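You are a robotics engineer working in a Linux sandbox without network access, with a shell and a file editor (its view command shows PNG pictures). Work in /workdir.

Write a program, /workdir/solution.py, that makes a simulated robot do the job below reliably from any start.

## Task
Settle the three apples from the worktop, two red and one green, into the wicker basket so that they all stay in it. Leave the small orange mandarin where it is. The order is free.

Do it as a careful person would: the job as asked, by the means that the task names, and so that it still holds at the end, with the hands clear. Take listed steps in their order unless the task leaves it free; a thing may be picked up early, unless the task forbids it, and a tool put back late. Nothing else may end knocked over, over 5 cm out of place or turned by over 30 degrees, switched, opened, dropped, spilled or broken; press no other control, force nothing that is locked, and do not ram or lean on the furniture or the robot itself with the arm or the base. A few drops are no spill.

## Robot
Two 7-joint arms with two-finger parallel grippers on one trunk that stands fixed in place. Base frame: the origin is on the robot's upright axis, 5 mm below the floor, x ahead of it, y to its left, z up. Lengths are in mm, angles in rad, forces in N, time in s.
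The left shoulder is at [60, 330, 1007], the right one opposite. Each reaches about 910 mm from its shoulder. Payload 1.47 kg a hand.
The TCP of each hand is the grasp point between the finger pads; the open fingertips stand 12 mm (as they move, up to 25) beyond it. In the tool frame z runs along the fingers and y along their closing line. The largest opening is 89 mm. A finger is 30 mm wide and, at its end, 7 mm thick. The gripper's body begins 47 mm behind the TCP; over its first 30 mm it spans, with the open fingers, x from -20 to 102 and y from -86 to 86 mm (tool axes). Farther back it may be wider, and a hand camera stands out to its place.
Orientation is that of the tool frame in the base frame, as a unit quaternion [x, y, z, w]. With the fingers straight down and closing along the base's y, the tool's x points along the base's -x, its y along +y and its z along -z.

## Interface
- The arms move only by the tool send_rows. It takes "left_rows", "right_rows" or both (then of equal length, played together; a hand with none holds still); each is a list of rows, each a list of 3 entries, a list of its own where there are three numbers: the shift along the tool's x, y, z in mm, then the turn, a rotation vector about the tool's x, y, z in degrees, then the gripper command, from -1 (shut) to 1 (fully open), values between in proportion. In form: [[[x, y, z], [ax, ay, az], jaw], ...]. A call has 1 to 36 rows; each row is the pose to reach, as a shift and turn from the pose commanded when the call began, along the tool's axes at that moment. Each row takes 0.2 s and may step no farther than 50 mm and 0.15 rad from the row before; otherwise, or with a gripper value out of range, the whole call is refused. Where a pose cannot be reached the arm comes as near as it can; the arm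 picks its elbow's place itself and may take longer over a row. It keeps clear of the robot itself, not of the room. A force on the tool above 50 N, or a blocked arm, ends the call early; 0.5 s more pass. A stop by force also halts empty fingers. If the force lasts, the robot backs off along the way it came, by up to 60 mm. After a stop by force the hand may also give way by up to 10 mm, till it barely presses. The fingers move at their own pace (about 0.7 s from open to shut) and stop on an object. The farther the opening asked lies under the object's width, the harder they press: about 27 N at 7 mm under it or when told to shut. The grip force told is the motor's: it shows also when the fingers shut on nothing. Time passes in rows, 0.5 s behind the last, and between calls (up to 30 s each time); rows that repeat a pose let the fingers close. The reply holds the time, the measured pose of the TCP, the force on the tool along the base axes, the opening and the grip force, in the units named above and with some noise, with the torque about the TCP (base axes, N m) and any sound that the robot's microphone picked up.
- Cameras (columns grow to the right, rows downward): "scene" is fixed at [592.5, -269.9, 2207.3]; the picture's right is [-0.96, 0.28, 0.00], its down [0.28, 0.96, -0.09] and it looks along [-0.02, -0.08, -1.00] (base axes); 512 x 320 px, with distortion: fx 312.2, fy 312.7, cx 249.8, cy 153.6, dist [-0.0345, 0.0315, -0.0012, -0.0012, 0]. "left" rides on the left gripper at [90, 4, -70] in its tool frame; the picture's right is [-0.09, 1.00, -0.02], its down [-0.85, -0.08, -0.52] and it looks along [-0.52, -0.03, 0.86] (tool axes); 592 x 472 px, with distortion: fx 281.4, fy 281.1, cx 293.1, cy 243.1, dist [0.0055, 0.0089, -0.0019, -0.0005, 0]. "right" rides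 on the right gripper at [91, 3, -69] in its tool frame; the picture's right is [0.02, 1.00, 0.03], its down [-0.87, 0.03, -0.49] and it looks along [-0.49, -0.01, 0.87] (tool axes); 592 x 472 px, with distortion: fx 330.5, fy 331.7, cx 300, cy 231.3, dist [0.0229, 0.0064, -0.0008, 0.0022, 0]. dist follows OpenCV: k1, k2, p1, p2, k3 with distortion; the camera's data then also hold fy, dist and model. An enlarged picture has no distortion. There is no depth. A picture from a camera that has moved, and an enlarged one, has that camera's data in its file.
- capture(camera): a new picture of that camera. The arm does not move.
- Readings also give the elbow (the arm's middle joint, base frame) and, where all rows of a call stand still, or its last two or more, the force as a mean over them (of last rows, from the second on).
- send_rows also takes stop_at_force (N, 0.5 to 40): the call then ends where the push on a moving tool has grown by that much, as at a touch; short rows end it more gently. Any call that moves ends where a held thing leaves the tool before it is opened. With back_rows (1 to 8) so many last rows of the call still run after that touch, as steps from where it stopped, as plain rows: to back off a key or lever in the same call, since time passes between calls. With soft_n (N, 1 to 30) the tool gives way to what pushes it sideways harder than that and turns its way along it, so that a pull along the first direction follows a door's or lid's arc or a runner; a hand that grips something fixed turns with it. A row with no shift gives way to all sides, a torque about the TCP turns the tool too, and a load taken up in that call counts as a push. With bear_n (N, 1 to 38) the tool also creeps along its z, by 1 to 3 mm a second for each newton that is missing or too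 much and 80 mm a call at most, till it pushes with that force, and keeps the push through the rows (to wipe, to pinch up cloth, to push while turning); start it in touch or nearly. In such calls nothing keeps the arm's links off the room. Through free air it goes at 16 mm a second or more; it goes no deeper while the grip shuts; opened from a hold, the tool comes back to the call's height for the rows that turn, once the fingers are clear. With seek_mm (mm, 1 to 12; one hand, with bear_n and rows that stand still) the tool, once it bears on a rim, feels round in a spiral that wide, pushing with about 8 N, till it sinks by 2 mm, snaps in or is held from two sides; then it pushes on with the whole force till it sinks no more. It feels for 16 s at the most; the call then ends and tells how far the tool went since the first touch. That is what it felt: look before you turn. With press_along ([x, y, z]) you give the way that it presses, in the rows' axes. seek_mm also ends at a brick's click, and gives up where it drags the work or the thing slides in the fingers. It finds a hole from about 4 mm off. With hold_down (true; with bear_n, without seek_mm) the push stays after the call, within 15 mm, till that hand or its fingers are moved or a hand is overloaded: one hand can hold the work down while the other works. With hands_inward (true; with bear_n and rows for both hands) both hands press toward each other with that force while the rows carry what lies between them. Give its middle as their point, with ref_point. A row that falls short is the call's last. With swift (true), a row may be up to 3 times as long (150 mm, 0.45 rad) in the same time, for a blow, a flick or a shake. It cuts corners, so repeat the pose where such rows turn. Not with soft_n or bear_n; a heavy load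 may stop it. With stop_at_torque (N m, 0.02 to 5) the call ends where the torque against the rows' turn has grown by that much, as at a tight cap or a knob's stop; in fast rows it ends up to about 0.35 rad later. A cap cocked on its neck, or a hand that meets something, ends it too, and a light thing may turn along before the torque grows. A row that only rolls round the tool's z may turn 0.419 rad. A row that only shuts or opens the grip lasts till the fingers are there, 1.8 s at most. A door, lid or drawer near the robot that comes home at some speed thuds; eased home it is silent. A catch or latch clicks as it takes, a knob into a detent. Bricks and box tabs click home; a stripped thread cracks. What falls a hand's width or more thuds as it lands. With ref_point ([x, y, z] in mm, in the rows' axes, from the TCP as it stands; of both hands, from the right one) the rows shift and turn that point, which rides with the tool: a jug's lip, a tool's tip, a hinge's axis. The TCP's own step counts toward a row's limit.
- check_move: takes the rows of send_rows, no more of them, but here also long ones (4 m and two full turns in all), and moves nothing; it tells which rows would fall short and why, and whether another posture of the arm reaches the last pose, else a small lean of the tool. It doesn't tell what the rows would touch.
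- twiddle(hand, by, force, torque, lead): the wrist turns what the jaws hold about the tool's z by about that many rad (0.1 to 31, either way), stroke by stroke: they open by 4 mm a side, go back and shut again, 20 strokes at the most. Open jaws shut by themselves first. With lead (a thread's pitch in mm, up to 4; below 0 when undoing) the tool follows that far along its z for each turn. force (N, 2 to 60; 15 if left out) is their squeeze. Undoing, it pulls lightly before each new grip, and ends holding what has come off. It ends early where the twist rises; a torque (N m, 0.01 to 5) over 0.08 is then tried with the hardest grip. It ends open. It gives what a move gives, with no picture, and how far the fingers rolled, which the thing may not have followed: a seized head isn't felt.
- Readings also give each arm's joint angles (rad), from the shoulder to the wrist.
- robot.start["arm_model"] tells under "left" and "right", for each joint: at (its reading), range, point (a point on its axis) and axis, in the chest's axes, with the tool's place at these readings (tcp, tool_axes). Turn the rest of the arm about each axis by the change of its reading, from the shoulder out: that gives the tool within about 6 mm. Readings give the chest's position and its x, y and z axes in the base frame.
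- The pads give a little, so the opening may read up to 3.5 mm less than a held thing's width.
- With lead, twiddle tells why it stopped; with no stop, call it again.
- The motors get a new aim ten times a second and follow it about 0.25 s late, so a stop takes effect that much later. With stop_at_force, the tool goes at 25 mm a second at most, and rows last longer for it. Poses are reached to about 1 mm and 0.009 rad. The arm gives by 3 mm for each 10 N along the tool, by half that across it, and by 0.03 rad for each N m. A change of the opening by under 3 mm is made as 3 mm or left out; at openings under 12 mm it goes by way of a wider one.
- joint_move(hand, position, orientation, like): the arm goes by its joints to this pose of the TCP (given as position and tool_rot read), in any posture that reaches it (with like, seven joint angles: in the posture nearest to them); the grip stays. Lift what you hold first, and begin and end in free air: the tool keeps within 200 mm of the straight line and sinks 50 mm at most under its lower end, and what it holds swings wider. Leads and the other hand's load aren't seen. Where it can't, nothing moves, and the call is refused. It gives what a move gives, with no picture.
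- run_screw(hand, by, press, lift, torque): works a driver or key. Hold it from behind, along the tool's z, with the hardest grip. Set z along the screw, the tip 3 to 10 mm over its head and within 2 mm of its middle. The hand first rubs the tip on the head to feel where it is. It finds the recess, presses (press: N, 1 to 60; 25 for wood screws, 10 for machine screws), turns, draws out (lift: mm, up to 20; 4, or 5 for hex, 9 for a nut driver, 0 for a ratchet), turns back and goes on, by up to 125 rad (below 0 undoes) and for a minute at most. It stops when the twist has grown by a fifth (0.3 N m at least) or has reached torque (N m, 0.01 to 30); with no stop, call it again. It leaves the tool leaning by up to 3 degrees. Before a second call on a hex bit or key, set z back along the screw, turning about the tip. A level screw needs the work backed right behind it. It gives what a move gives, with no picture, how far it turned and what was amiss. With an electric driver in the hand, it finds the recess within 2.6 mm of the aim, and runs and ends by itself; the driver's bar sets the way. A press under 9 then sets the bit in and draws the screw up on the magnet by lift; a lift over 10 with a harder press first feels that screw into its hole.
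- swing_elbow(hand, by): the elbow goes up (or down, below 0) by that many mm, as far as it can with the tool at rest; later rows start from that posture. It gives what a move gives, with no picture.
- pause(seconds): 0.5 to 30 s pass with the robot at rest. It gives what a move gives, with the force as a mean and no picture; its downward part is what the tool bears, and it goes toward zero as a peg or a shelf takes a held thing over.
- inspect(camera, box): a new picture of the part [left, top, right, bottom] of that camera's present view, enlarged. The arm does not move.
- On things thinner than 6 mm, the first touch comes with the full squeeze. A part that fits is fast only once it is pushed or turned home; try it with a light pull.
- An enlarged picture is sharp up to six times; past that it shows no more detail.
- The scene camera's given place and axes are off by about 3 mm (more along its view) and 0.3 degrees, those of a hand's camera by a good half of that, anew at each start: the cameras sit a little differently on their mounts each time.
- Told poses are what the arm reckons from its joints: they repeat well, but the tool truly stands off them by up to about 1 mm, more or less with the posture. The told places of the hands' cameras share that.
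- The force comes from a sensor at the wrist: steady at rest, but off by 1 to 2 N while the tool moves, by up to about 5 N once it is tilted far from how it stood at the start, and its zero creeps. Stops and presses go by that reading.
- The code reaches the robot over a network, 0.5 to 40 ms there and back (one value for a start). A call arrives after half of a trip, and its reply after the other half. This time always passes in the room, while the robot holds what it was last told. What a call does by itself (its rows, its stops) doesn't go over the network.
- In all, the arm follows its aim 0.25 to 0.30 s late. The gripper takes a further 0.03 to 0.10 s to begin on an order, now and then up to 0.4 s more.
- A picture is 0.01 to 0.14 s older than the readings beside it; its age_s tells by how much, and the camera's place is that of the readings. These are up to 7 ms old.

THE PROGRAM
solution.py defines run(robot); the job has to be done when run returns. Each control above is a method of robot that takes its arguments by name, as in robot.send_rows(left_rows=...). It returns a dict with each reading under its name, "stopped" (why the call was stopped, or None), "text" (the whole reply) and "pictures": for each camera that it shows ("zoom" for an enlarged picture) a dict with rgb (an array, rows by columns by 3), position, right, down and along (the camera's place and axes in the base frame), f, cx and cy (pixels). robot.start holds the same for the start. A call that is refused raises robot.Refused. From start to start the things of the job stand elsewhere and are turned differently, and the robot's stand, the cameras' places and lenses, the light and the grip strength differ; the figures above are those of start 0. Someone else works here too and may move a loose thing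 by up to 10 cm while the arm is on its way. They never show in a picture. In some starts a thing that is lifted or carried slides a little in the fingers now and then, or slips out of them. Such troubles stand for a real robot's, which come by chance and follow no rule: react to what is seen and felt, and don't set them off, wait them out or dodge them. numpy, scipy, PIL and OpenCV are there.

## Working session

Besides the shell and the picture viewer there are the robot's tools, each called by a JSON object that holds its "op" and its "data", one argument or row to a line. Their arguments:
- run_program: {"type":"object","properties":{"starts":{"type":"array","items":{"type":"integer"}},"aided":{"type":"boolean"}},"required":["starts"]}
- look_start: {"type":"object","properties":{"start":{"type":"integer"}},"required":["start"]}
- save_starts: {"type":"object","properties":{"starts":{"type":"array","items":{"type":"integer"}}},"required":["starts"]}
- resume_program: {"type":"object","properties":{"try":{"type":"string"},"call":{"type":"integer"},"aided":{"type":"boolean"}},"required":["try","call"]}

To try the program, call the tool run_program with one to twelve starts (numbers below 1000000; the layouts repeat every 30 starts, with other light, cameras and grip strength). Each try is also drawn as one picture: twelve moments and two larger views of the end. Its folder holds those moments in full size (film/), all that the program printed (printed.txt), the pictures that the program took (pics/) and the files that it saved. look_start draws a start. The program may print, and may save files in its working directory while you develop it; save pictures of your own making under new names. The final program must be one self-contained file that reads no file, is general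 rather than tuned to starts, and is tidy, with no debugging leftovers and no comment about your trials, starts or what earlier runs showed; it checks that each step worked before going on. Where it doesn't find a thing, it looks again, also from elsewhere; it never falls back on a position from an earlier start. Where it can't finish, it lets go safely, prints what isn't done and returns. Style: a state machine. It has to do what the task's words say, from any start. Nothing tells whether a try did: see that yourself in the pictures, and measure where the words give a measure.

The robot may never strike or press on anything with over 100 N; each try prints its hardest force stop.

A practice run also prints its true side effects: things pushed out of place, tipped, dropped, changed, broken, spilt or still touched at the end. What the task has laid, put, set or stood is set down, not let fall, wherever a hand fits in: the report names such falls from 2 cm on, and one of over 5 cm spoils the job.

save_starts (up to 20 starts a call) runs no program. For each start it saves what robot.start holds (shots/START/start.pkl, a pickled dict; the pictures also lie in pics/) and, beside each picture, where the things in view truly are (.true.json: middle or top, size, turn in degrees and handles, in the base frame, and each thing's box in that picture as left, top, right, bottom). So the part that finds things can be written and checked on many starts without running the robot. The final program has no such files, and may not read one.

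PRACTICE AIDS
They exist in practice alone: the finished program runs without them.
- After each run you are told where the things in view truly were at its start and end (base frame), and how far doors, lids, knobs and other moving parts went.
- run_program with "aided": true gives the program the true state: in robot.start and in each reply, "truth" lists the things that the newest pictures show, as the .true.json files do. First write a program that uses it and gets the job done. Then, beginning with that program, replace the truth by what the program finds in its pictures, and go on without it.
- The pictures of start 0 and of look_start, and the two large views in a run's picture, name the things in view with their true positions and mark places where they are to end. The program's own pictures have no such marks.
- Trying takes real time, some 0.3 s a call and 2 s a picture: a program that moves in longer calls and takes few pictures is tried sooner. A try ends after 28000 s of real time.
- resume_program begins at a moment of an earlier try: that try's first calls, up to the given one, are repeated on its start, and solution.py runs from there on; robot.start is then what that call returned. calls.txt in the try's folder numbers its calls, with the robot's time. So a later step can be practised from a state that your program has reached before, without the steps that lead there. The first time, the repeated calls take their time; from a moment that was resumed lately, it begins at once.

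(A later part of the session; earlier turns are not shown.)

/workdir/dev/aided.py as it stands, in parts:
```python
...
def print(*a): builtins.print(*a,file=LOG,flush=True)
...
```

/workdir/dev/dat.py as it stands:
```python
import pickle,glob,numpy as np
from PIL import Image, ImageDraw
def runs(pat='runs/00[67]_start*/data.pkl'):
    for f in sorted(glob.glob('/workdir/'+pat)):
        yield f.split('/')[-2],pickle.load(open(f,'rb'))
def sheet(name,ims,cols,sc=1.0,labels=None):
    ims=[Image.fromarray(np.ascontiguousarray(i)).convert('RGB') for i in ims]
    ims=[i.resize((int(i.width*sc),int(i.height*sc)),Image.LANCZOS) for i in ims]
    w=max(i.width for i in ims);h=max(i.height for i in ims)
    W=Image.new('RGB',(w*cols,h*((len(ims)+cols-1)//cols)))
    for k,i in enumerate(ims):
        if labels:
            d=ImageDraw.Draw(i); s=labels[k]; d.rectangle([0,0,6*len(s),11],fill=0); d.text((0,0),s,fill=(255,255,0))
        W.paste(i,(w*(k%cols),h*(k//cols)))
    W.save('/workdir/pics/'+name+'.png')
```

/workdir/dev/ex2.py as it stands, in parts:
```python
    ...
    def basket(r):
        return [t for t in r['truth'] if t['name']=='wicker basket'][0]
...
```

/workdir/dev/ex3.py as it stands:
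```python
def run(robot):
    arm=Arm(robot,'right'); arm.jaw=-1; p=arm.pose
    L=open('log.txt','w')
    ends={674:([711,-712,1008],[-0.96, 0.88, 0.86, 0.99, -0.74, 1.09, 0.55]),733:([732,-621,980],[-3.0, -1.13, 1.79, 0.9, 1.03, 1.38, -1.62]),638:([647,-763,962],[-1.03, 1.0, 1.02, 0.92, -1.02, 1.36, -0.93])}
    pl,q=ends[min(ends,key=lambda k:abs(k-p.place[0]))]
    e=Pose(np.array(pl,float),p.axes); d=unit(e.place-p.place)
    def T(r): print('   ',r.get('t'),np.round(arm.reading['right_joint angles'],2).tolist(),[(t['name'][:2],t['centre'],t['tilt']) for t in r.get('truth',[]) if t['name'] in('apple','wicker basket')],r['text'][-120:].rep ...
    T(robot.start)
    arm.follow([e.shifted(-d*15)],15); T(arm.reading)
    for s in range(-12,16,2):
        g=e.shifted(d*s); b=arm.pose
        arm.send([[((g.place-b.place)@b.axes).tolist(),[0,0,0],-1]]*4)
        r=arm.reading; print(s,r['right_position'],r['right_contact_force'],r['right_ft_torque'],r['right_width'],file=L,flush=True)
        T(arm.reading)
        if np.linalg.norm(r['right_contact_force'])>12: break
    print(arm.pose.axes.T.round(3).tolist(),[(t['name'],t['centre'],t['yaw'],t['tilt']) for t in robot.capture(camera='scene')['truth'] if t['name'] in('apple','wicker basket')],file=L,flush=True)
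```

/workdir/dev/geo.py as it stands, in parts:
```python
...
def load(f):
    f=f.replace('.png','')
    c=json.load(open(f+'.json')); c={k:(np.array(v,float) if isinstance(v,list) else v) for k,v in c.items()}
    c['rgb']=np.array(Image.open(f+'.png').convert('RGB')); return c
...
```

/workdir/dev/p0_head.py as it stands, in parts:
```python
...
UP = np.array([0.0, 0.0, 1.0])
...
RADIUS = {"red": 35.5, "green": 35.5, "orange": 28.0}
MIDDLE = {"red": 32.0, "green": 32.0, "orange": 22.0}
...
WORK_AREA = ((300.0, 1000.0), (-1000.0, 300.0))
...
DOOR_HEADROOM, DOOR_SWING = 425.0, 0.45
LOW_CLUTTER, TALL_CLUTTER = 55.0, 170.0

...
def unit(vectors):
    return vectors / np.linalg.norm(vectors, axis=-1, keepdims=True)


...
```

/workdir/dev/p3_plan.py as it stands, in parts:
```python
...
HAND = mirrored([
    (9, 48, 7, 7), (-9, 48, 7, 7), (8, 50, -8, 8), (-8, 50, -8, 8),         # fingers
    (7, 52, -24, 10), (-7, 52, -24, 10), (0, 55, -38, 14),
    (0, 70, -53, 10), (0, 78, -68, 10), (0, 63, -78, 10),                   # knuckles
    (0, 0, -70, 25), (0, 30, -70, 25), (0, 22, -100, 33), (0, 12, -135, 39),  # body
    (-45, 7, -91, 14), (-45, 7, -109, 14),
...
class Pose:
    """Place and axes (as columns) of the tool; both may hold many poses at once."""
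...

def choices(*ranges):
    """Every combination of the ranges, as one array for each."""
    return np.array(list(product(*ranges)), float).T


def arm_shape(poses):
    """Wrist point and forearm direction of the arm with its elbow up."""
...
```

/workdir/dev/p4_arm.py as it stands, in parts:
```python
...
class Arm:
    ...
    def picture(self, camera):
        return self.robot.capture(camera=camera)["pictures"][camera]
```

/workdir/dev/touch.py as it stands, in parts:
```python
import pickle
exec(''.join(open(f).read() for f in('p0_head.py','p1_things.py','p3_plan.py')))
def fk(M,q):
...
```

```bash
cd /workdir; grep -c skip runs/014_start*/log.txt; cat > dev/pp.py <<'E'
import pickle,numpy as np,cv2
im=np.full((1500,900,3),255,np.uint8)
for k,h in enumerate((135,90,40)):
    px=lambda p:(int(450+2.3*p[0]),int(250+500*k-2.3*p[1]))
    half=np.array([120,78])+(h-7)/136*np.array([40,22])
    for pw,col in((3.2,(0,0,0)),(2,(180,180,180))):
        a=np.linspace(0,6.284,200);d=np.c_[np.cos(a),np.sin(a)];d/=((np.abs(d)**pw).sum(1)**(1/pw))[:,None]
        cv2.polylines(im,[np.array([px(p) for p in d*half])],True,col)
    for s,col in((1,(255,0,0)),(5,(0,0,255))):
        for hh,a,c,mv,gap in pickle.load(open(f'runs/014_start{s}/probe.pkl','rb')):
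            if hh!=h: continue
            p=c[np.argmax((np.abs(c[:,:2]/half)**3.2).sum(1))]
            cv2.circle(im,px(p),4,col,-1 if mv>1 else 1); cv2.putText(im,'%d'%gap,px(p*0.9),0,0.35,col)
cv2.imwrite('pics/a.png',im)
E
python3 dev/pp.py; grep -v skip runs/014_start5/log.txt | sort -n -k1,1 -k2,2; grep -v skip runs/014_start1/log.txt
```

```text
runs/014_start1/log.txt:42
runs/014_start5/log.txt:4
noreach None
40 0.0 [133.  -0.  40.] beyond 3.1 moved 0.0 rest 14.0 [0.3, -0.1, 0.3]
40 12.0 [130.  14.  41.] beyond 0.2 moved 2.5 rest 9.0 [0.1, -0.8, 0.3]
40 24.0 [133.   7.  49.] beyond 0.3 moved 4.0 rest 10.0 [0.4, -1.2, 0.4]
40 60.0 [70. 74. 40.] beyond -5.7 moved 8.4 rest -5.0 [1.6, -0.7, 3.1]
40 72.0 [41. 80. 40.] beyond -2.8 moved 5.7 rest -2.0 [0.9, -1.0, 0.0]
40 84.0 [14. 84. 41.] beyond 1.0 moved 1.0 rest -1.0 [0.7, -1.0, 0.6]
40 96.0 [-15.  84.  40.] beyond 0.6 moved 2.2 rest -0.0 [0.8, -0.4, 0.6]
40 108.0 [-41.  81.  41.] beyond -1.6 moved 4.5 rest -1.0 [1.1, -0.1, 0.0]
40 120.0 [-56.  78.  39.] beyond -3.5 moved 7.6 rest -4.0 [0.5, 0.1, 0.1]
40 156.0 [-134.    6.   48.] beyond 1.6 moved 3.6 rest 10.0 [0.1, 0.0, 0.9]
40 168.0 [-130.   18.   41.] beyond 0.3 moved 2.2 rest 11.0 [0.2, -0.3, 0.9]
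40 180.0 [-133.    0.   40.] beyond 3.8 moved 0.0 rest 17.0 [0.1, -0.2, -0.3]
40 192.0 [-129.  -18.   40.] beyond -0.2 moved 1.9 rest 17.0 [0.4, 0.2, 0.0]
40 204.0 [-126.  -36.   41.] beyond -0.9 moved 3.0 rest 15.0 [0.3, 0.6, 0.5]
40 228.0 [-98. -66.  40.] beyond -4.1 moved 7.4 rest 15.0 [-0.5, -0.5, -0.2]
40 240.0 [-50. -80.  40.] beyond -1.8 moved 0.0 rest 16.0 [0.1, -0.1, 0.5]
40 252.0 [-42. -86.  40.] beyond 3.1 moved 0.0 rest 11.0 [0.3, -0.3, 0.4]
40 264.0 [-13. -87.  40.] beyond 3.4 moved 0.0 rest 12.0 [0.1, -0.1, 0.3]
40 276.0 [ 14. -87.  41.] beyond 3.2 moved 0.0 rest 13.0 [0.5, 0.0, 0.4]
40 288.0 [ 41. -86.  40.] beyond 3.5 moved 0.0 rest 12.0 [0.3, 0.0, 0.7]
40 300.0 [ 71. -75.  41.] beyond -4.4 moved 6.7 rest 12.0 [-0.1, -0.5, 0.6]
40 312.0 [ 99. -65.  41.] beyond -4.9 moved 7.9 rest 12.0 [0.0, -0.2, 0.9]
40 324.0 [119. -52.  41.] beyond -0.4 moved 3.3 rest 17.0 [-0.8, -0.1, 1.1]
40 336.0 [125. -36.  40.] beyond -1.4 moved 4.2 rest 15.0 [-0.1, -1.3, 1.8]
40 348.0 [130. -18.  41.] beyond 0.0 moved 2.2 rest 16.0 [0.0, -0.8, 1.7]
90 0.0 [146.  -0.  90.] beyond 1.5 moved 1.0 rest 23.0 [0.3, -0.7, 0.9]
90 12.0 [142.  18.  90.] beyond -2.1 moved 4.9 rest 22.0 [0.8, -0.9, 1.2]
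90 24.0 [137.  37.  90.] beyond -4.8 moved 8.0 rest 20.0 [0.1, -0.9, 0.9]
90 36.0 [131.  61.  91.] beyond 0.1 moved 1.9 rest 19.0 [0.1, -1.2, 0.5]
90 48.0 [108.  68.  90.] beyond -9.5 moved 11.0 rest 20.0 [0.6, -0.9, 0.4]
90 60.0 [79. 80. 90.] beyond -7.4 moved 9.8 rest 18.0 [0.7, -1.0, 0.0]
90 72.0 [47. 91. 90.] beyond 0.9 moved 2.0 rest 15.0 [0.7, -0.8, 0.6]
90 84.0 [15. 92. 90.] beyond 0.6 moved 3.1 rest 15.0 [0.2, -0.5, 0.0]
90 96.0 [-15.  93.  90.] beyond 1.0 moved 1.0 rest 18.0 [0.4, -0.2, 0.1]
90 108.0 [-47.  92.  91.] beyond 0.8 moved 2.0 rest 19.0 [0.9, 0.5, 0.1]
90 120.0 [-79.  81.  90.] beyond -6.5 moved 9.0 rest 23.0 [-0.1, -0.3, -0.3]
90 132.0 [-107.   70.   90.] beyond -8.0 moved 10.1 rest 22.0 [0.5, 0.0, 0.2]
90 144.0 [-131.   60.   90.] beyond -0.6 moved 2.2 rest 19.0 [0.3, 0.1, 0.6]
90 156.0 [-137.   39.   90.] beyond -4.7 moved 7.8 rest 20.0 [-0.5, -0.1, 0.1]
90 168.0 [-141.   21.   90.] beyond -2.8 moved 5.3 rest 24.0 [0.4, 0.5, 1.1]
90 180.0 [-143.    1.   91.] beyond -1.7 moved 3.9 rest 24.0 [-0.1, 0.7, -0.1]
90 192.0 [-143.  -18.   90.] beyond -1.4 moved 3.9 rest 31.0 [0.6, -0.1, 0.0]
90 204.0 [-137.  -38.   91.] beyond -4.8 moved 7.0 rest 24.0 [0.3, 0.0, 0.0]
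90 216.0 [-141.  -33.  102.] beyond -5.0 moved 10.0 rest 22.0 [-0.6, 0.1, -0.2]
90 228.0 [-108.  -72.   91.] beyond -6.2 moved 8.1 rest 21.0 [-0.2, 0.3, 0.9]
90 240.0 [-78. -84.  91.] beyond -3.5 moved 6.6 rest 25.0 [-0.3, 0.1, 0.4]
90 252.0 [-47. -94.  90.] beyond 3.0 moved 0.0 rest 29.0 [-0.1, -0.7, 0.1]
90 264.0 [-16. -94.  90.] beyond 2.7 moved 1.0 rest 33.0 [-0.8, 0.2, 0.8]
90 276.0 [ 15. -93.  90.] beyond 1.9 moved 1.0 rest 31.0 [-1.1, -0.3, 0.7]
90 288.0 [ 49. -93.  89.] beyond 2.5 moved 0.7 rest 31.0 [-0.2, 0.0, -0.2]
90 300.0 [ 78. -83.  90.] beyond -4.3 moved 7.0 rest 41.0 [-0.1, -0.3, 0.9]
90 312.0 [111. -69.  91.] beyond -7.0 moved 9.2 rest 38.0 [-0.1, -0.1, 0.6]
90 324.0 [132. -61.  91.] beyond 0.5 moved 2.2 rest 28.0 [0.1, -0.8, 1.0]
90 336.0 [138. -38.  91.] beyond -4.1 moved 6.4 rest 25.0 [-0.4, -0.4, 1.4]
90 348.0 [142. -17.  90.] beyond -2.1 moved 4.3 rest 31.0 [0.3, -1.1, 1.1]
135 0.0 [144.  30. 128.] beyond -10.4 moved 14.8 rest 33.0 [0.3, -0.9, 0.1]
135 12.0 [140.  48. 131.] beyond -10.5 moved 17.7 rest 35.0 [0.1, -1.0, 0.1]
135 24.0 [131.  69. 133.] beyond -5.4 moved 15.1 rest 36.0 [0.2, -1.1, 0.3]
135 36.0 [138.  63. 135.] beyond -5.6 moved 8.7 rest 39.0 [0.3, -1.0, 0.4]
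135 48.0 [119.  73. 135.] beyond -9.8 moved 13.0 rest 36.0 [0.2, -1.0, 0.3]
135 60.0 [ 99.  80. 133.] beyond -10.1 moved 11.8 rest 35.0 [0.3, -0.7, 0.2]
135 72.0 [ 51.  98. 135.] beyond 0.4 moved 2.1 rest 41.0 [0.5, -0.8, 0.4]
135 84.0 [ 16. 100. 136.] beyond 0.8 moved 2.0 rest 42.0 [0.5, -0.9, 0.2]
135 96.0 [-16. 100. 135.] beyond 1.3 moved 2.0 rest 42.0 [1.0, -0.3, 0.7]
135 108.0 [-50. 100. 135.] beyond 1.9 moved 1.0 rest 41.0 [0.8, -0.5, 0.5]
135 120.0 [-87.  85. 135.] beyond -8.6 moved 11.6 rest 39.0 [0.5, -0.5, 0.3]
135 132.0 [-119.   74.  135.] beyond -9.0 moved 11.9 rest 40.0 [0.4, -0.4, 0.2]
135 144.0 [-140.   66.  136.] beyond -2.6 moved 6.1 rest 42.0 [0.0, -0.4, 2.1]
135 156.0 [-148.   39.  136.] beyond -7.5 moved 9.7 rest 42.0 [0.0, -0.6, 2.5]
135 168.0 [-140.   51.  131.] beyond -8.8 moved 15.7 rest 38.0 [0.6, 0.2, 0.7]
135 180.0 [-154.    2.  136.] beyond -4.2 moved 7.6 rest 33.0 [0.0, 0.2, -0.2]
135 192.0 [-154.  -20.  135.] beyond -3.8 moved 6.8 rest 33.0 [0.1, 0.2, 0.0]
135 204.0 [-148.  -41.  135.] beyond -6.2 moved 9.0 rest 33.0 [0.3, 0.0, 0.6]
135 216.0 [-140.  -65.  135.] beyond -3.0 moved 5.6 rest 32.0 [0.0, 0.4, 0.2]
135 228.0 [-117.  -75.  135.] beyond -8.7 moved 11.4 rest 35.0 [0.1, -0.2, 0.6]
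135 240.0 [-86. -88. 135.] beyond -5.6 moved 9.0 rest 39.0 [-0.4, 0.2, 0.6]
135 252.0 [ -51. -100.  135.] beyond 1.7 moved 1.0 rest 31.0 [-0.1, -0.7, 0.2]
135 264.0 [ -16. -101.  135.] beyond 2.6 moved 0.0 rest 35.0 [-0.2, 0.0, 0.4]
135 276.0 [  17. -102.  135.] beyond 3.0 moved 0.0 rest 36.0 [-0.2, -0.3, 0.1]
135 288.0 [  51. -101.  135.] beyond 3.1 moved 0.0 rest 35.0 [-0.3, -0.3, 0.3]
135 300.0 [ 85. -88. 135.] beyond -6.6 moved 9.4 rest 37.0 [-0.1, -0.4, 0.0]
135 312.0 [121. -75. 135.] beyond -7.4 moved 10.8 rest 37.0 [0.4, -0.1, 0.3]
135 324.0 [142. -65. 136.] beyond -1.6 moved 2.6 rest 34.0 [-0.3, -1.2, 1.3]
135 336.0 [148. -41. 135.] beyond -6.9 moved 9.9 rest 33.0 [-0.3, -1.2, 0.6]
135 348.0 [153. -17. 136.] beyond -4.1 moved 7.6 rest 34.0 [-0.5, -1.1, 0.7]
135 0.0 [156.   0. 135.] beyond -2.1 moved 4.4 rest 32.0 [0.1, 1.0, 0.5]
135 180.0 [-151.    2.  135.] beyond -6.7 moved 9.2 rest 36.0 [-0.4, -0.5, 0.5]
90 0.0 [145.   0.  90.] beyond 1.0 moved 1.9 rest 26.0 [0.2, 1.3, 0.9]
90 180.0 [-142.    1.   91.] beyond -2.2 moved 5.1 rest 23.0 [-0.2, -0.5, 0.7]
40 0.0 [133.  -0.  40.] beyond 3.1 moved 0.0 rest 12.0 [-0.2, 0.1, 0.0]
40 180.0 [-132.    1.   39.] beyond 2.4 moved 0.0 rest 10.0 [0.0, 0.0, 0.1]
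135 12.0 [153.  20. 135.] beyond -4.3 moved 7.0 rest 32.0 [-0.1, 1.0, 0.4]
135 192.0 [-147.  -19.  135.] beyond -10.7 moved 14.0 rest 36.0 [-0.3, 0.1, 0.2]
90 12.0 [142.  18.  90.] beyond -2.3 moved 5.1 rest 25.0 [0.2, 1.3, 0.5]
90 192.0 [-141.  -20.   90.] beyond -2.6 moved 5.1 rest 21.0 [-0.1, -0.3, 0.6]
40 12.0 [117.  -2.  41.] beyond -12.9 moved 0.0 rest 6.0 [-0.5, 0.5, 0.1]
40 192.0 [-89. -84.  62.] beyond 5.1 moved 2.7 rest -22.0 [-0.4, 0.0, 0.6]
noreach stopped in row 20 (right hand): the arm was blocked; the commanded pose is now the measured one
135 204.0 [-122. -215.  113.] beyond 125.5 moved 0.0 rest 59.0 [-0.2, 0.3, 0.0]
90 24.0 [130.  39.  89.] beyond -10.5 moved 13.9 rest 11.0 [0.1, 1.2, 0.5]
135 36.0 [135.  49. 137.] beyond -16.4 moved 17.0 rest 54.0 [-0.3, 0.9, -0.1]
135 216.0 [-134.  -64.  135.] beyond -7.8 moved 10.4 rest 26.0 [-0.1, -0.3, 0.5]
90 36.0 [131.  43.  91.] beyond -8.9 moved 12.4 rest 21.0 [-0.5, 2.3, 0.4]
135 228.0 [-124.  -70.  137.] beyond -10.3 moved 12.4 rest 32.0 [0.0, -0.8, 0.3]
90 48.0 [105.  72.  83.] beyond -5.5 moved 10.5 rest 12.0 [-4.3, 4.7, 0.6]
135 240.0 [-97. -78. 136.] beyond -13.4 moved 0.0 rest 20.0 [-0.1, 0.2, 0.0]
90 60.0 [75. 82. 97.] beyond -7.1 moved 7.2 rest 24.0 [-0.3, 1.9, 0.7]
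135 252.0 [-63. -83. 136.] beyond -14.7 moved 0.0 rest 2.0 [0.2, 0.0, 0.2]
90 72.0 [49. 85. 90.] beyond -5.3 moved 8.6 rest 23.0 [-0.1, 0.2, -0.2]
135 84.0 [ 19.  94. 132.] beyond -4.0 moved 7.1 rest 41.0 [-0.6, 0.6, 0.2]
135 264.0 [-19. -92. 140.] beyond -7.5 moved 4.0 rest 28.0 [1.0, -1.8, 1.2]
90 84.0 [17. 92. 89.] beyond 0.2 moved 2.6 rest 19.0 [-0.2, 0.1, -0.2]
135 96.0 [-15.  95. 132.] beyond -3.6 moved 6.9 rest 35.0 [-1.0, 0.6, 0.2]
135 276.0 [ 13. -92. 138.] beyond -6.8 moved 5.4 rest 37.0 [2.0, -2.3, 0.3]
90 96.0 [-13.  90.  90.] beyond -1.3 moved 3.5 rest 27.0 [0.1, 0.2, -0.2]
135 108.0 [-51.  94. 133.] beyond -3.4 moved 6.6 rest 27.0 [-0.2, 0.1, -0.1]
135 288.0 [ 48. -92. 137.] beyond -6.9 moved 4.5 rest 37.0 [2.0, -2.0, 0.6]
90 108.0 [-44.  89.  90.] beyond -1.6 moved 0.9 rest 23.0 [0.1, 0.3, -0.1]
135 120.0 [-84.  82. 132.] beyond -12.1 moved 15.2 rest 10.0 [-0.5, 0.4, 0.2]
135 300.0 [ 75. -84. 138.] beyond -12.5 moved 8.7 rest 27.0 [0.5, -0.2, 0.2]
135 132.0 [-116.   72.  132.] beyond -11.3 moved 13.2 rest 21.0 [-0.2, 0.2, -0.1]
135 312.0 [110. -70. 137.] beyond -17.3 moved 12.9 rest 35.0 [0.3, 0.3, -0.2]
90 132.0 [-112.   64.   90.] beyond -10.4 moved 3.0 rest 12.0 [-0.3, -0.1, 0.1]
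135 144.0 [-141.   61.  130.] beyond -2.8 moved 9.0 rest 21.0 [-0.6, 0.1, 0.0]
135 324.0 [131. -58. 139.] beyond -15.1 moved 10.9 rest 41.0 [0.9, 0.0, -0.2]
90 144.0 [-128.   45.   87.] beyond -9.7 moved 13.2 rest 10.0 [-0.1, -0.3, -0.2]
135 156.0 [-147.   44.  132.] beyond -6.1 moved 11.3 rest 35.0 [-0.4, -0.5, 0.2]
135 336.0 [148.  -9. 159.] beyond -12.4 moved 16.6 rest 42.0 [0.0, 0.5, -0.2]
90 156.0 [-133.   28.   84.] beyond -8.6 moved 7.5 rest 3.0 [-0.3, -0.7, 0.0]
135 168.0 [-154.   23.  135.] beyond -3.3 moved 7.6 rest 31.0 [-0.2, -0.1, -0.2]
135 348.0 [145.  -7. 142.] beyond -14.6 moved 14.3 rest 42.0 [0.0, 0.9, 0.1]
90 168.0 [-137.    8.   89.] beyond -7.5 moved 3.2 rest 1.0 [-0.2, -0.9, 0.4]
90 348.0 [137. -15.  92.] beyond -7.9 moved 9.8 rest 11.0 [-0.6, 0.9, 0.7]
```

View /workdir/pics/a.png

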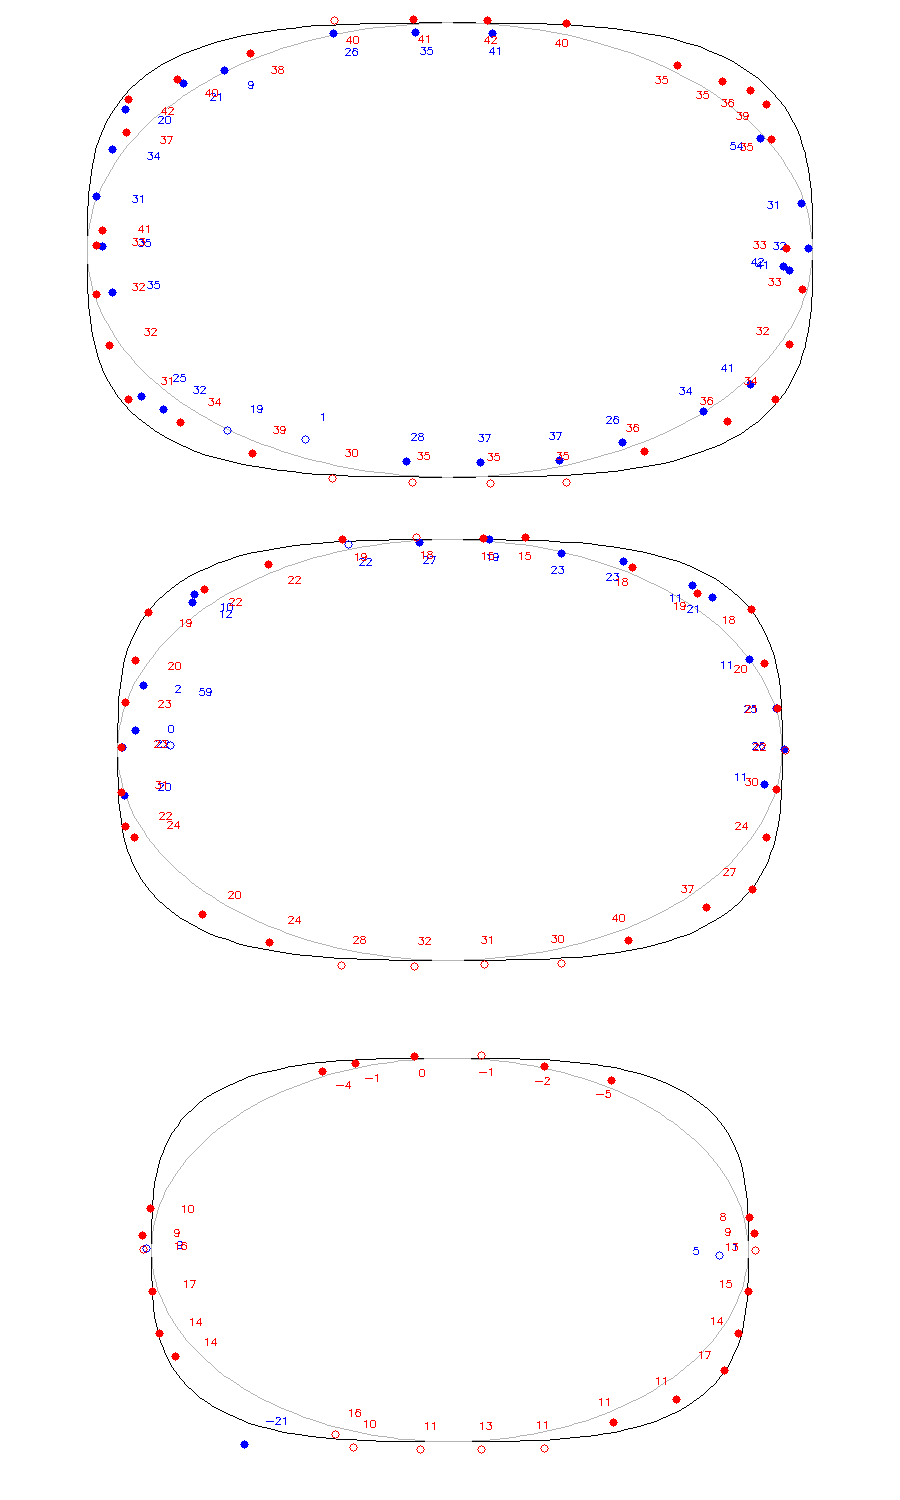

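```bash
cd /workdir/dev && cat > p1_things.py <<'E'
# ---------------------------------------------------------------- things

@dataclass
class Sighting:
    """A round outline: the camera's place, the way to its middle and the sine of its half angle."""
    origin: np.ndarray
    bearing: np.ndarray
    spread: float


@dataclass(eq=False)
class Fruit:
    colour: str
    centre: np.ndarray
    sightings: list

    @classmethod
    def located(cls, colour, sightings, worktop):
        """The ball that best explains the sightings; it most likely lies on or just above the worktop."""
        height = worktop + MAT / 2 + MIDDLE[colour]

        def misfit(ball):
            centre, radius = ball[:3], ball[3]
            errors = [np.tanh((centre[2] - height) / 12) * 2.5, (radius - RADIUS[colour]) / 1.2]
            for seen in sightings:
                distance = np.linalg.norm(centre - seen.origin)
                errors += [*(centre - seen.origin - distance * seen.bearing) / (0.008 * distance),
                           (distance * seen.spread - radius) / 0.8]
            return errors

        last = sightings[-1]
        guess = last.origin + last.bearing * (height - last.origin[2]) / last.bearing[2]
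        return cls(colour, least_squares(misfit, [*guess, RADIUS[colour]]).x[:3], sightings)

    def distance(self, point):
        return np.linalg.norm(self.centre - point, axis=-1)


@dataclass
class Basket:
    """A tapered tub with a rounded rim, and a handle loop on one long side."""
    x: float
    y: float
    yaw: float
    rim_z: float
    scale: float = 1.0
    handle_sides: tuple = (1, -1)

    RIM_HEIGHT, FLOOR_HEIGHT, WALL = 143.0, 7.0, 10.0
    RIM_HALF_AXES, RIM_POWER = np.array([166.5, 107.0]), 3.2
    FACES = np.array([[0.0, 1.0], [0.368, 0.93], [0.97, 0.245]])
    FACES_AT_FLOOR, FACES_AT_RIM = np.array([80.0, 90.0, 122.0]), np.array([102.0, 113.0, 155.0])
    HANDLE_MIDDLE, HANDLE_RADIUS = np.array([-76.0, -112.0, 141.0]), 49.0

    @property
    def foot(self):
        return np.array([self.x, self.y, self.rim_z - self.RIM_HEIGHT * self.scale])

    @property
    def floor_z(self):
        return self.foot[2] + self.FLOOR_HEIGHT * self.scale

    @property
    def axes(self):
        cos, sin = np.cos(self.yaw), np.sin(self.yaw)
        return np.array([[cos, sin, 0.0], [-sin, cos, 0.0], UP])

    def to_base(self, local):
        return self.foot + self.scale * np.asarray(local) @ self.axes

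    def to_local(self, points):
        return (points - self.foot) @ self.axes.T / self.scale

    def rim_share(self, local):
        """Below one inside the rim's outline, above one outside it."""
        return np.linalg.norm(local[..., :2] / self.RIM_HALF_AXES, self.RIM_POWER, axis=-1)

    def rim(self):
        """Points along the rim, and the outward direction at each."""
        flat = circle(90) * self.RIM_HALF_AXES
        points = self.to_base(np.c_[flat / self.rim_share(flat)[:, None], np.full(len(flat), self.RIM_HEIGHT)])
        return points, unit(np.cross(np.roll(points, -1, 0) - np.roll(points, 1, 0), UP))

    def handle(self, side):
        """Points along the top of the handle, were it on that side."""
        along, rise = circle(36)[3:16].T * self.HANDLE_RADIUS
        return self.to_base(self.HANDLE_MIDDLE * [side, side, 1] + np.c_[along, 0 * along, rise])

    def beyond_wall(self, local):
        """How far local points lie outward of the wall's inner faces."""
        rise = np.clip((local[..., 2:] - self.FLOOR_HEIGHT) / (self.RIM_HEIGHT - self.FLOOR_HEIGHT), 0, 1)
        faces = self.FACES_AT_FLOOR + rise * (self.FACES_AT_RIM - self.FACES_AT_FLOOR)
        return (np.abs(local[..., :2]) @ self.FACES.T - faces).max(-1)

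    def holds(self, point):
        local = self.to_local(point)
        return self.beyond_wall(local) < 0 and local[2] < self.RIM_HEIGHT

    def distance(self, points):
        """Distance from points to the wall or the handle."""
        local = self.to_local(points)
        half_wall = self.WALL / 2
        above = np.maximum(0, local[..., 2] - self.RIM_HEIGHT)
        gap = np.hypot(self.beyond_wall(local) - half_wall, above) - half_wall
        for side in self.handle_sides:
            off = local - self.HANDLE_MIDDLE * [side, side, 1]
            outside_loop = np.maximum(0, np.hypot(off[..., 0], off[..., 2]) - self.HANDLE_RADIUS)
            gap = np.minimum(gap, np.hypot(outside_loop, off[..., 1]) - self.WALL)
        return gap * self.scale


E
cat >> p0_head.py <<'E'
def ramp(value, zero, one):
    """Goes evenly from 0 to 1 as value goes from zero to one."""
    return np.clip((value - zero) / (one - zero), 0, 1)


def circle(count):
    angles = np.linspace(0, 2 * np.pi, count, endpoint=False)
    return np.c_[np.cos(angles), np.sin(angles)]


def choices(*ranges):
    """Every combination of the ranges, as one array for each."""
    return np.array(list(product(*ranges)), float).T


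E
python3 - <<'E'
s=open('p3_plan.py').read()
s=s.replace('''def choices(*ranges):
    """Every combination of the ranges, as one array for each."""
    return np.array(list(product(*ranges)), float).T


''','')
open('p3_plan.py','w').write(s)
s=open('p0_head.py').read()
s=s.replace("LOW_CLUTTER, TALL_CLUTTER = 55.0, 170.0","MAT, LOW_CLUTTER, TALL_CLUTTER = 8.0, 55.0, 170.0")
open('p0_head.py','w').write(s)
E
cat > p2_see.py <<'E'
# ---------------------------------------------------------------- pictures

def white_of(picture):
    """The colour that the camera gives to grey things, such as the worktop."""
    rgb = np.asarray(picture["rgb"], np.float32).reshape(-1, 3)
    brightest = rgb.max(1)
    grey = rgb[(brightest > 80) & (brightest < 250) & (rgb.min(1) > 0.75 * brightest)]
    return np.median(grey / grey.mean(1, keepdims=True), 0) if len(grey) else np.ones(3, np.float32)


def plan_grid(height, cell):
    """Points that cover the work area at one height."""
    x, y = np.meshgrid(*(np.arange(*span, cell) for span in WORK_AREA), indexing="ij")
    return np.dstack([x, y, np.full_like(x, height)])


def patch_mean(plan, patch):
    """At each cell the mean of plan over the patch round it; 0 where little of the patch is seen."""
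    patch = np.float32(patch / patch.sum())
    total, seen = (cv2.filter2D(np.float32(layer), -1, patch, borderType=cv2.BORDER_CONSTANT)
                   for layer in (np.nan_to_num(plan), np.isfinite(plan)))
    return total / np.maximum(seen, 0.6)


def peaks(score, grid, least, apart, most):
    """The grid points with the best scores, some way apart."""
    found, score = [], score.copy()
    while len(found) < most and score.max() > least:
        found.append(np.unravel_index(np.argmax(score), score.shape))
        score[np.linalg.norm(grid - grid[found[-1]], axis=-1) < apart] = least
    return found


class View:
    """A picture that is read at points of the room. blind holds spheres that hide what lies behind."""

    def __init__(self, picture, white, blind=np.empty((0, 4))):
        self.origin = np.array(picture["position"], float)
        self.axes = np.array([picture[name] for name in ("right", "down", "along")], float)
        self.lens = [picture[name] for name in ("f", "fy", "cx", "cy")] + list(picture["dist"][:4])
        self.blind = blind
        rgb = cv2.GaussianBlur(np.float32(picture["rgb"] / white), (0, 0), 0.8)
        red, green, blue = cv2.split(np.log(rgb + 12))
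        self.tint = np.dstack([1.5 * (red - green), 0.7 * (green - blue), 0.5 * green])
        hue, saturation, value = cv2.split(cv2.cvtColor(rgb, cv2.COLOR_RGB2HSV))
        hue = (hue + 90) % 360 - 90
        vivid = ramp(saturation, 0.3, 0.48) * ramp(value, 15, 30)
        brown = vivid * ramp(hue, 9, 17) * ramp(hue, 48, 40)
        self.colours = {
            "red": vivid * ramp(hue, -25, -12) * ramp(hue, 21, 13),
            "green": vivid * ramp(hue, 38, 52) * ramp(hue, 105, 90),
            "orange": brown * ramp(value, 90, 130),
            "brown": brown,
            "beige": ramp(hue, 15, 25) * ramp(hue, 60, 48) * ramp(saturation, 0.14, 0.22) * ramp(saturation, 0.6, 0.5),
            "grey": ramp(saturation, 0.22, 0.14) * ramp(value, 60, 85)}

    def read(self, image, points):
        """The values of image where the points appear; NaN where they are out of sight."""
        rays = unit(points.reshape(-1, 3) - self.origin)
        right, down, along = self.axes @ rays.T
        x, y = np.array([right, down]) / np.maximum(along, 0.4)
        fx, fy, cx, cy, k1, k2, p1, p2 = self.lens
        r2 = x * x + y * y
        bulge = 1 + k1 * r2 + k2 * r2 * r2 + 2 * (p1 * y + p2 * x)
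        pixels = [cy + fy * (y * bulge + p1 * r2), cx + fx * (x * bulge + p2 * r2)]
        values = np.stack([map_coordinates(layer, pixels, order=1, cval=np.nan) for layer in cv2.split(image)], -1)
        to_blind = self.blind[:, :3] - self.origin
        values[(rays @ to_blind.T > np.sqrt((to_blind ** 2).sum(1) - self.blind[:, 3] ** 2)).any(1)] = np.nan
        return values.reshape(points.shape[:-1] + image.shape[2:])

    def shows(self, colour, points):
        return self.read(self.colours[colour], points)

    def at_height(self, points, height):
        """Where the lines of sight through the points cross a height."""
        rays = points - self.origin
        return self.origin + rays * (height - self.origin[2]) / rays[..., 2:]

    def sees_past(self, points):
        """True for points behind which the bare worktop or the board is seen."""
        return self.shows("grey", points) + self.shows("brown", points) > 0.5

    def outline(self, colour, centre):
        """The sighting of a ball of that colour near centre, or None if the thing there isn't one."""
        radius, around = RADIUS[colour], circle(48)
        shares = np.linspace(0.5, 1.5, 51)
        trials = choices(*[np.arange(-0.24, 0.25, 0.04)] * 2, np.arange(0.84, 1.25, 0.02))
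        basis = np.c_[around, np.ones(len(around))]
        for _ in range(3):
            bearing = unit(centre - self.origin)
            across = unit(np.cross(bearing, self.axes[1]))
            across = np.array([across, np.cross(bearing, across)])
            points = centre + radius * shares[:, None] * (around @ across)[:, None]
            tint, match = self.read(self.tint, points), self.shows(colour, points)
            edge = np.linalg.norm(tint[:, 6:] - tint[:, :-6], axis=-1) * (0.3 + 0.7 * match[:, :-6])
            edge = np.pad(np.nan_to_num(edge), ((0, 0), (3, 3)))
            index = np.clip(np.rint((basis @ trials - shares[0]) / 0.02), 0, len(shares) - 1).astype(int)
            best = basis @ trials[:, np.argmax(np.take_along_axis(np.tanh(edge / 0.5), index, 1).sum(0))]
            edge *= np.abs(shares - best[:, None]) < 0.13
            reach = shares[np.argmax(edge, 1)]
            on_outline = (edge.max(1) > 0.12) & (np.abs(reach - best) < 0.09)
            if on_outline.mean() < 0.4:
                return None
            fit = np.linalg.lstsq(basis[on_outline], reach[on_outline], rcond=None)[0]
            centre, radius = centre + radius * fit[:2] @ across, radius * fit[2]
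        in_sight = np.isfinite(match[:, shares < 1.15]).all(1)
        if in_sight.mean() < 0.45:
            return None
        self.dbg = dict(round=on_outline[in_sight].mean(), fill=match[in_sight][:, shares < 0.88].mean(), size=radius / RADIUS[colour], sight=in_sight.mean(),
                        rms=np.std((reach - basis @ fit)[on_outline]), out=np.nanmean(match[in_sight][:, (shares > 1.1)&(shares<1.3)]))
        return Sighting(self.origin, unit(centre - self.origin), radius / np.hypot(radius, np.linalg.norm(centre - self.origin)))

    def fruit(self, worktop):
        """All the fruit that the picture shows on the worktop or in the basket."""
        found = []
        for colour, radius in RADIUS.items():
            grid = plan_grid(worktop + MAT / 2 + MIDDLE[colour], 5)
            plan = self.shows(colour, grid)
            away = 5 * np.hypot(*np.mgrid[-12:13, -12:13]) / radius
            score = patch_mean(plan, away < 0.85) - patch_mean(plan, (away > 1.25) & (away < 1.65))
            for peak in peaks(score, grid, 0.25, 1.4 * radius, 10):
                seen = self.outline(colour, grid[peak])
                if seen:
                    fruit = Fruit.located(colour, [seen], worktop); fruit.dbg=dict(self.dbg,score=score[peak])
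                    if all(other.distance(fruit.centre) > radius for other in found if other.colour==colour):
                        found.append(fruit)
        return found


E
cat > tfruit.py <<'E'
import sys,time
from dat import *
from scipy.ndimage import map_coordinates
exec(''.join(open(f).read() for f in('p0_head.py','p1_things.py','p2_see.py','p3_plan.py')))
def blind(d):
    S=HAND[HAND[:,2]>-70].copy(); S[:,3]+=4
    if d['holding']: S[:,1]-=np.sign(S[:,1])*(88.8-d['opening'])/2; S=np.vstack([S,[0,0,0,44]])
    return np.c_[Pose(d['place'],d['axes']).to_base(S[:,:3]),S[:,3]]
if __name__=='__main__':
  R=[];ims=[];lab=[]
  for n,D in runs():
    w=white_of(D[0]['pic']); top=[t for t in D[0]['truth'] if t['name']=='wicker basket'][0]['foot_top_z'][0]
    for i,d in enumerate(D):
        if d['tag'] in('around','landed'): continue
        t0=time.time();v=View(d['pic'],w,blind(d)); F=v.fruit(top);dt=time.time()-t0
        T=[t for t in d['truth'] if t['name'] in('apple','mandarin') and t['centre'][2]<top+80]
        for f in F:
            m=[t for t in T if f.distance(t['centre'])<25 and (t['name']=='mandarin')==(f.colour=='orange')]
            R.append((bool(m),n,i,d['tag'],f,(f.centre-m[0]['centre']) if m else None,m and m[0]))
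        for t in T:
            c=np.array(t['centre']); vis=np.isfinite(v.shows('red',c+np.c_[circle(24)*t['size'][0]*.55,np.zeros(24)])).mean()
            if vis>0.55 and not any(f.distance(c)<25 and (t['name']=='mandarin')==(f.colour=='orange') for f in F): print('MISS',n,i,d['tag'],t['name'],c,round(vis,2))
  print(dt)
  for col in RADIUS:
    G=[r for r in R if r[0] and r[4].colour==col]; print(col,len(G))
    for k in G[0][4].dbg: print('   ',k,np.percentile([r[4].dbg[k] for r in G],[0,2,10,50,90,98,100]).round(3))
    print('   R/size',np.percentile([r[4].sightings[0].spread*np.linalg.norm(r[6]['centre']-r[4].sightings[0].origin)/np.mean(r[6]['size'][:2])*72 for r in G],[0,10,50,90,100]).round(1))
    for tag in('survey','standoff','held','verify'):
        E=np.array([r[5] for r in G if r[3]==tag])
        if len(E): print('   ',tag,E.mean(0).round(1),E.std(0).round(1),np.abs(E).max(0).round(1))
  for r in sorted([r for r in R if not r[0]],key=lambda r:-r[4].dbg['round']-r[4].dbg['fill'])[:40]: print('FALSE',r[1:4],r[4].colour,r[4].centre.round(),{k:round(float(x),2) for k,x in r[4].dbg.items()})
E
python3 tfruit.py
```

```text
MISS 006_start13 3 survey mandarin [426. -64. 925.] 0.58
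MISS 006_start13 11 survey mandarin [426. -64. 925.] 0.58
MISS 006_start13 19 survey mandarin [426. -64. 925.] 0.58
MISS 006_start13 27 survey mandarin [426. -64. 925.] 0.58
MISS 006_start6 11 survey mandarin [488.  11. 928.] 0.58
MISS 006_start6 23 entry apple [ 746. -691.  943.] 0.67
MISS 007_start9 8 survey apple [ 707. -501.  952.] 0.67
MISS 007_start9 14 survey apple [ 707. -501.  952.] 0.67
MISS 007_start9 20 survey apple [ 707. -502.  952.] 0.67
0.14837288856506348
red 141
    round [0.738 0.767 0.875 0.968 1.    1.    1.   ]
    fill [0.838 0.892 0.925 0.986 1.    1.    1.   ]
    size [0.858 0.899 0.947 1.003 1.046 1.085 1.096]
    sight [0.479 0.517 0.875 1.    1.    1.    1.   ]
    rms [0.013 0.017 0.022 0.032 0.042 0.045 0.048]
    out [0.    0.    0.    0.06  0.288 0.345 0.398]
    score [0.558 0.589 0.726 0.901 0.975 0.989 0.995]
   R/size [29.4 33.4 34.8 35.9 37. ]
    survey [ 0.4  2.9 -1.4] [2.5 3.  2.8] [6.6 8.6 7.5]
    standoff [-0.2  1.4 -0.2] [1.7 2.  3.2] [3.7 6.2 4.4]
    held [ 3.1 -0.7 -1.9] [2.4 3.5 1.3] [9.3 6.1 6.9]
    verify [ 3.6 -0.7 -2.4] [2.3 3.3 1.6] [ 8.6  6.5 10.1]
green 70
    round [0.812 0.841 0.875 1.    1.    1.    1.   ]
    fill [0.945 0.952 0.968 0.994 0.999 1.    1.   ]
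    size [0.91  0.927 0.976 1.052 1.087 1.119 1.138]
    sight [0.562 0.578 0.75  1.    1.    1.    1.   ]
    rms [0.009 0.011 0.016 0.031 0.039 0.044 0.045]
    out [0.    0.    0.    0.    0.001 0.011 0.019]
    score [0.775 0.783 0.939 0.988 0.999 1.    1.   ]
   R/size [33.  34.  36.1 37.4 38. ]
    survey [ 0.5  1.8 -2.1] [1.5 2.2 1. ] [2.7 5.8 5. ]
    standoff [-0.1  1.5 -1.8] [1.5 2.1 1.9] [2.7 5.2 3.3]
    held [ 2.   0.8 -1.4] [2.4 2.5 1.1] [6.1 4.5 3. ]
    verify [ 3.3  0.6 -1.9] [3.  1.8 1.4] [6.6 3.6 4. ]
orange 56
    round [0.721 0.743 0.875 1.    1.    1.    1.   ]
    fill [0.952 0.957 0.968 0.986 1.    1.    1.   ]
    size [0.925 0.937 0.968 1.002 1.039 1.07  1.07 ]
    sight [0.458 0.462 0.583 1.    1.    1.    1.   ]
    rms [0.013 0.014 0.015 0.024 0.031 0.033 0.042]
    out [0.    0.    0.    0.001 0.013 0.045 0.088]
    score [0.894 0.953 0.962 0.976 0.995 0.998 1.   ]
   R/size [32.4 33.6 34.6 35.2 35.3]
    survey [0.2 0.3 3.8] [1.5 3.  0.5] [2.7 5.5 4.9]
    standoff [ 1.8 -1.7  3.1] [3.1 3.5 2. ] [4.9 5.2 5.1]
FALSE ('007_start4', 2, 'survey') orange [501. 122. 932.] {'round': 0.98, 'fill': 1.0, 'size': 0.99, 'sight': 1.0, 'rms': 0.03, 'out': 0.0, 'score': 0.96}
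FALSE ('007_start4', 20, 'survey') orange [501. 122. 932.] {'round': 0.96, 'fill': 1.0, 'size': 0.99, 'sight': 1.0, 'rms': 0.02, 'out': 0.0, 'score': 0.96}
FALSE ('007_start4', 14, 'survey') orange [501. 122. 932.] {'round': 0.94, 'fill': 1.0, 'size': 0.99, 'sight': 1.0, 'rms': 0.03, 'out': 0.0, 'score': 0.96}
FALSE ('007_start4', 8, 'survey') orange [501. 122. 932.] {'round': 0.9, 'fill': 1.0, 'size': 0.99, 'sight': 1.0, 'rms': 0.03, 'out': 0.0, 'score': 0.96}
FALSE ('006_start6', 23, 'entry') red [ 733. -722.  877.] {'round': 0.83, 'fill': 0.86, 'size': 0.81, 'sight': 0.6, 'rms': 0.04, 'out': 0.52, 'score': 0.53}
FALSE ('007_start9', 0, 'basket') red [859.  98. 750.] {'round': 0.64, 'fill': 1.0, 'size': 0.67, 'sight': 0.81, 'rms': 0.05, 'out': 0.82, 'score': 0.82}
FALSE ('007_start3', 14, 'survey') red [620. 407. 670.] {'round': 0.71, 'fill': 0.93, 'size': 0.58, 'sight': 1.0, 'rms': 0.05, 'out': 0.34, 'score': 0.49}
FALSE ('006_start13', 18, 'survey') red [597. 202. 808.] {'round': 0.73, 'fill': 0.9, 'size': 0.75, 'sight': 1.0, 'rms': 0.04, 'out': 0.28, 'score': 0.69}
FALSE ('007_start3', 2, 'survey') red [625. 468. 696.] {'round': 0.64, 'fill': 0.98, 'size': 0.61, 'sight': 0.92, 'rms': 0.04, 'out': 0.39, 'score': 0.65}
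FALSE ('006_start13', 10, 'survey') red [596. 201. 808.] {'round': 0.71, 'fill': 0.9, 'size': 0.75, 'sight': 1.0, 'rms': 0.04, 'out': 0.29, 'score': 0.69}
FALSE ('007_start8', 14, 'survey') red [642. 366. 701.] {'round': 0.68, 'fill': 0.92, 'size': 0.61, 'sight': 0.85, 'rms': 0.04, 'out': 0.33, 'score': 0.63}
FALSE ('006_start0', 25, 'verify') orange [ 353. -627.  936.] {'round': 0.59, 'fill': 1.0, 'size': 0.72, 'sight': 0.67, 'rms': 0.04, 'out': 0.24, 'score': 0.98}
FALSE ('007_start8', 2, 'survey') red [643. 373. 697.] {'round': 0.68, 'fill': 0.9, 'size': 0.6, 'sight': 0.79, 'rms': 0.04, 'out': 0.35, 'score': 0.62}
FALSE ('007_start8', 8, 'survey') red [642. 369. 699.] {'round': 0.68, 'fill': 0.9, 'size': 0.61, 'sight': 0.79, 'rms': 0.04, 'out': 0.35, 'score': 0.63}
FALSE ('007_start9', 15, 'survey') red [ 781. -650.  727.] {'round': 0.83, 'fill': 0.75, 'size': 0.64, 'sight': 0.6, 'rms': 0.05, 'out': 0.55, 'score': 0.51}
FALSE ('007_start8', 20, 'survey') red [641. 361. 703.] {'round': 0.6, 'fill': 0.97, 'size': 0.61, 'sight': 1.0, 'rms': 0.04, 'out': 0.48, 'score': 0.63}
FALSE ('007_start4', 2, 'survey') red [ 962. -749.  672.] {'round': 0.8, 'fill': 0.76, 'size': 0.58, 'sight': 0.52, 'rms': 0.05, 'out': 0.85, 'score': 0.42}
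FALSE ('007_start9', 2, 'survey') red [ 870. -709.  631.] {'round': 0.81, 'fill': 0.74, 'size': 0.55, 'sight': 1.0, 'rms': 0.03, 'out': 0.32, 'score': 0.54}
FALSE ('007_start11', 3, 'survey') red [543. 130. 933.] {'round': 0.6, 'fill': 0.95, 'size': 0.86, 'sight': 1.0, 'rms': 0.05, 'out': 0.19, 'score': 0.77}
FALSE ('007_start3', 8, 'survey') red [625. 467. 698.] {'round': 0.68, 'fill': 0.87, 'size': 0.61, 'sight': 0.85, 'rms': 0.04, 'out': 0.31, 'score': 0.65}
FALSE ('006_start6', 3, 'survey') orange [ 408. -393.  926.] {'round': 0.59, 'fill': 0.96, 'size': 0.73, 'sight': 0.67, 'rms': 0.04, 'out': 0.4, 'score': 0.77}
FALSE ('007_start3', 2, 'survey') red [609. 386. 729.] {'round': 0.58, 'fill': 0.95, 'size': 0.63, 'sight': 1.0, 'rms': 0.04, 'out': 0.44, 'score': 0.53}
FALSE ('007_start11', 15, 'survey') red [542. 130. 933.] {'round': 0.56, 'fill': 0.97, 'size': 0.86, 'sight': 1.0, 'rms': 0.05, 'out': 0.2, 'score': 0.82}
FALSE ('007_start11', 14, 'survey') red [541. 132. 931.] {'round': 0.6, 'fill': 0.92, 'size': 0.83, 'sight': 1.0, 'rms': 0.05, 'out': 0.19, 'score': 0.78}
FALSE ('006_start6', 10, 'survey') orange [ 395. -198.  931.] {'round': 0.6, 'fill': 0.91, 'size': 1.0, 'sight': 1.0, 'rms': 0.04, 'out': 0.54, 'score': 0.56}
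FALSE ('007_start9', 18, 'held') red [ 880. -511. 1051.] {'round': 0.52, 'fill': 0.98, 'size': 1.4, 'sight': 0.96, 'rms': 0.05, 'out': 0.59, 'score': 0.49}
FALSE ('007_start11', 21, 'survey') red [543. 131. 932.] {'round': 0.54, 'fill': 0.96, 'size': 0.85, 'sight': 1.0, 'rms': 0.04, 'out': 0.18, 'score': 0.82}
FALSE ('007_start11', 20, 'survey') red [538. 129. 933.] {'round': 0.58, 'fill': 0.92, 'size': 0.87, 'sight': 1.0, 'rms': 0.05, 'out': 0.2, 'score': 0.78}
FALSE ('007_start11', 9, 'survey') red [544. 133. 932.] {'round': 0.54, 'fill': 0.96, 'size': 0.84, 'sight': 1.0, 'rms': 0.05, 'out': 0.19, 'score': 0.82}
FALSE ('007_start11', 0, 'basket') red [ 750. -625. 1092.] {'round': 0.52, 'fill': 0.98, 'size': 1.59, 'sight': 1.0, 'rms': 0.02, 'out': 0.51, 'score': 0.49}
FALSE ('007_start9', 6, 'held') red [ 879. -511. 1052.] {'round': 0.51, 'fill': 0.98, 'size': 1.41, 'sight': 0.94, 'rms': 0.04, 'out': 0.57, 'score': 0.49}
FALSE ('007_start4', 10, 'standoff') orange [ 668. -142.  870.] {'round': 0.48, 'fill': 1.0, 'size': 0.78, 'sight': 1.0, 'rms': 0.04, 'out': 0.42, 'score': 0.75}
FALSE ('006_start0', 3, 'survey') orange [558.  51. 936.] {'round': 0.48, 'fill': 1.0, 'size': 0.75, 'sight': 1.0, 'rms': 0.05, 'out': 0.42, 'score': 0.75}
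FALSE ('007_start2', 3, 'survey') orange [ 643. -190.  931.] {'round': 0.48, 'fill': 1.0, 'size': 0.84, 'sight': 1.0, 'rms': 0.04, 'out': 0.42, 'score': 0.7}
FALSE ('006_start6', 3, 'survey') orange [ 398. -212.  933.] {'round': 0.54, 'fill': 0.94, 'size': 1.08, 'sight': 1.0, 'rms': 0.04, 'out': 0.49, 'score': 0.56}
FALSE ('007_start11', 13, 'verify') red [ 730. -636. 1096.] {'round': 0.52, 'fill': 0.96, 'size': 1.62, 'sight': 1.0, 'rms': 0.03, 'out': 0.46, 'score': 0.52}
FALSE ('007_start11', 2, 'survey') red [539. 129. 933.] {'round': 0.56, 'fill': 0.9, 'size': 0.86, 'sight': 1.0, 'rms': 0.05, 'out': 0.18, 'score': 0.75}
FALSE ('007_start11', 7, 'verify') red [ 732. -636. 1092.] {'round': 0.5, 'fill': 0.96, 'size': 1.59, 'sight': 1.0, 'rms': 0.02, 'out': 0.47, 'score': 0.52}
FALSE ('006_start0', 2, 'survey') orange [558.  49. 937.] {'round': 0.46, 'fill': 1.0, 'size': 0.78, 'sight': 1.0, 'rms': 0.04, 'out': 0.44, 'score': 0.79}
FALSE ('007_start11', 10, 'standoff') orange [ 606. -294.  866.] {'round': 0.46, 'fill': 1.0, 'size': 0.78, 'sight': 1.0, 'rms': 0.04, 'out': 0.41, 'score': 0.76}
```

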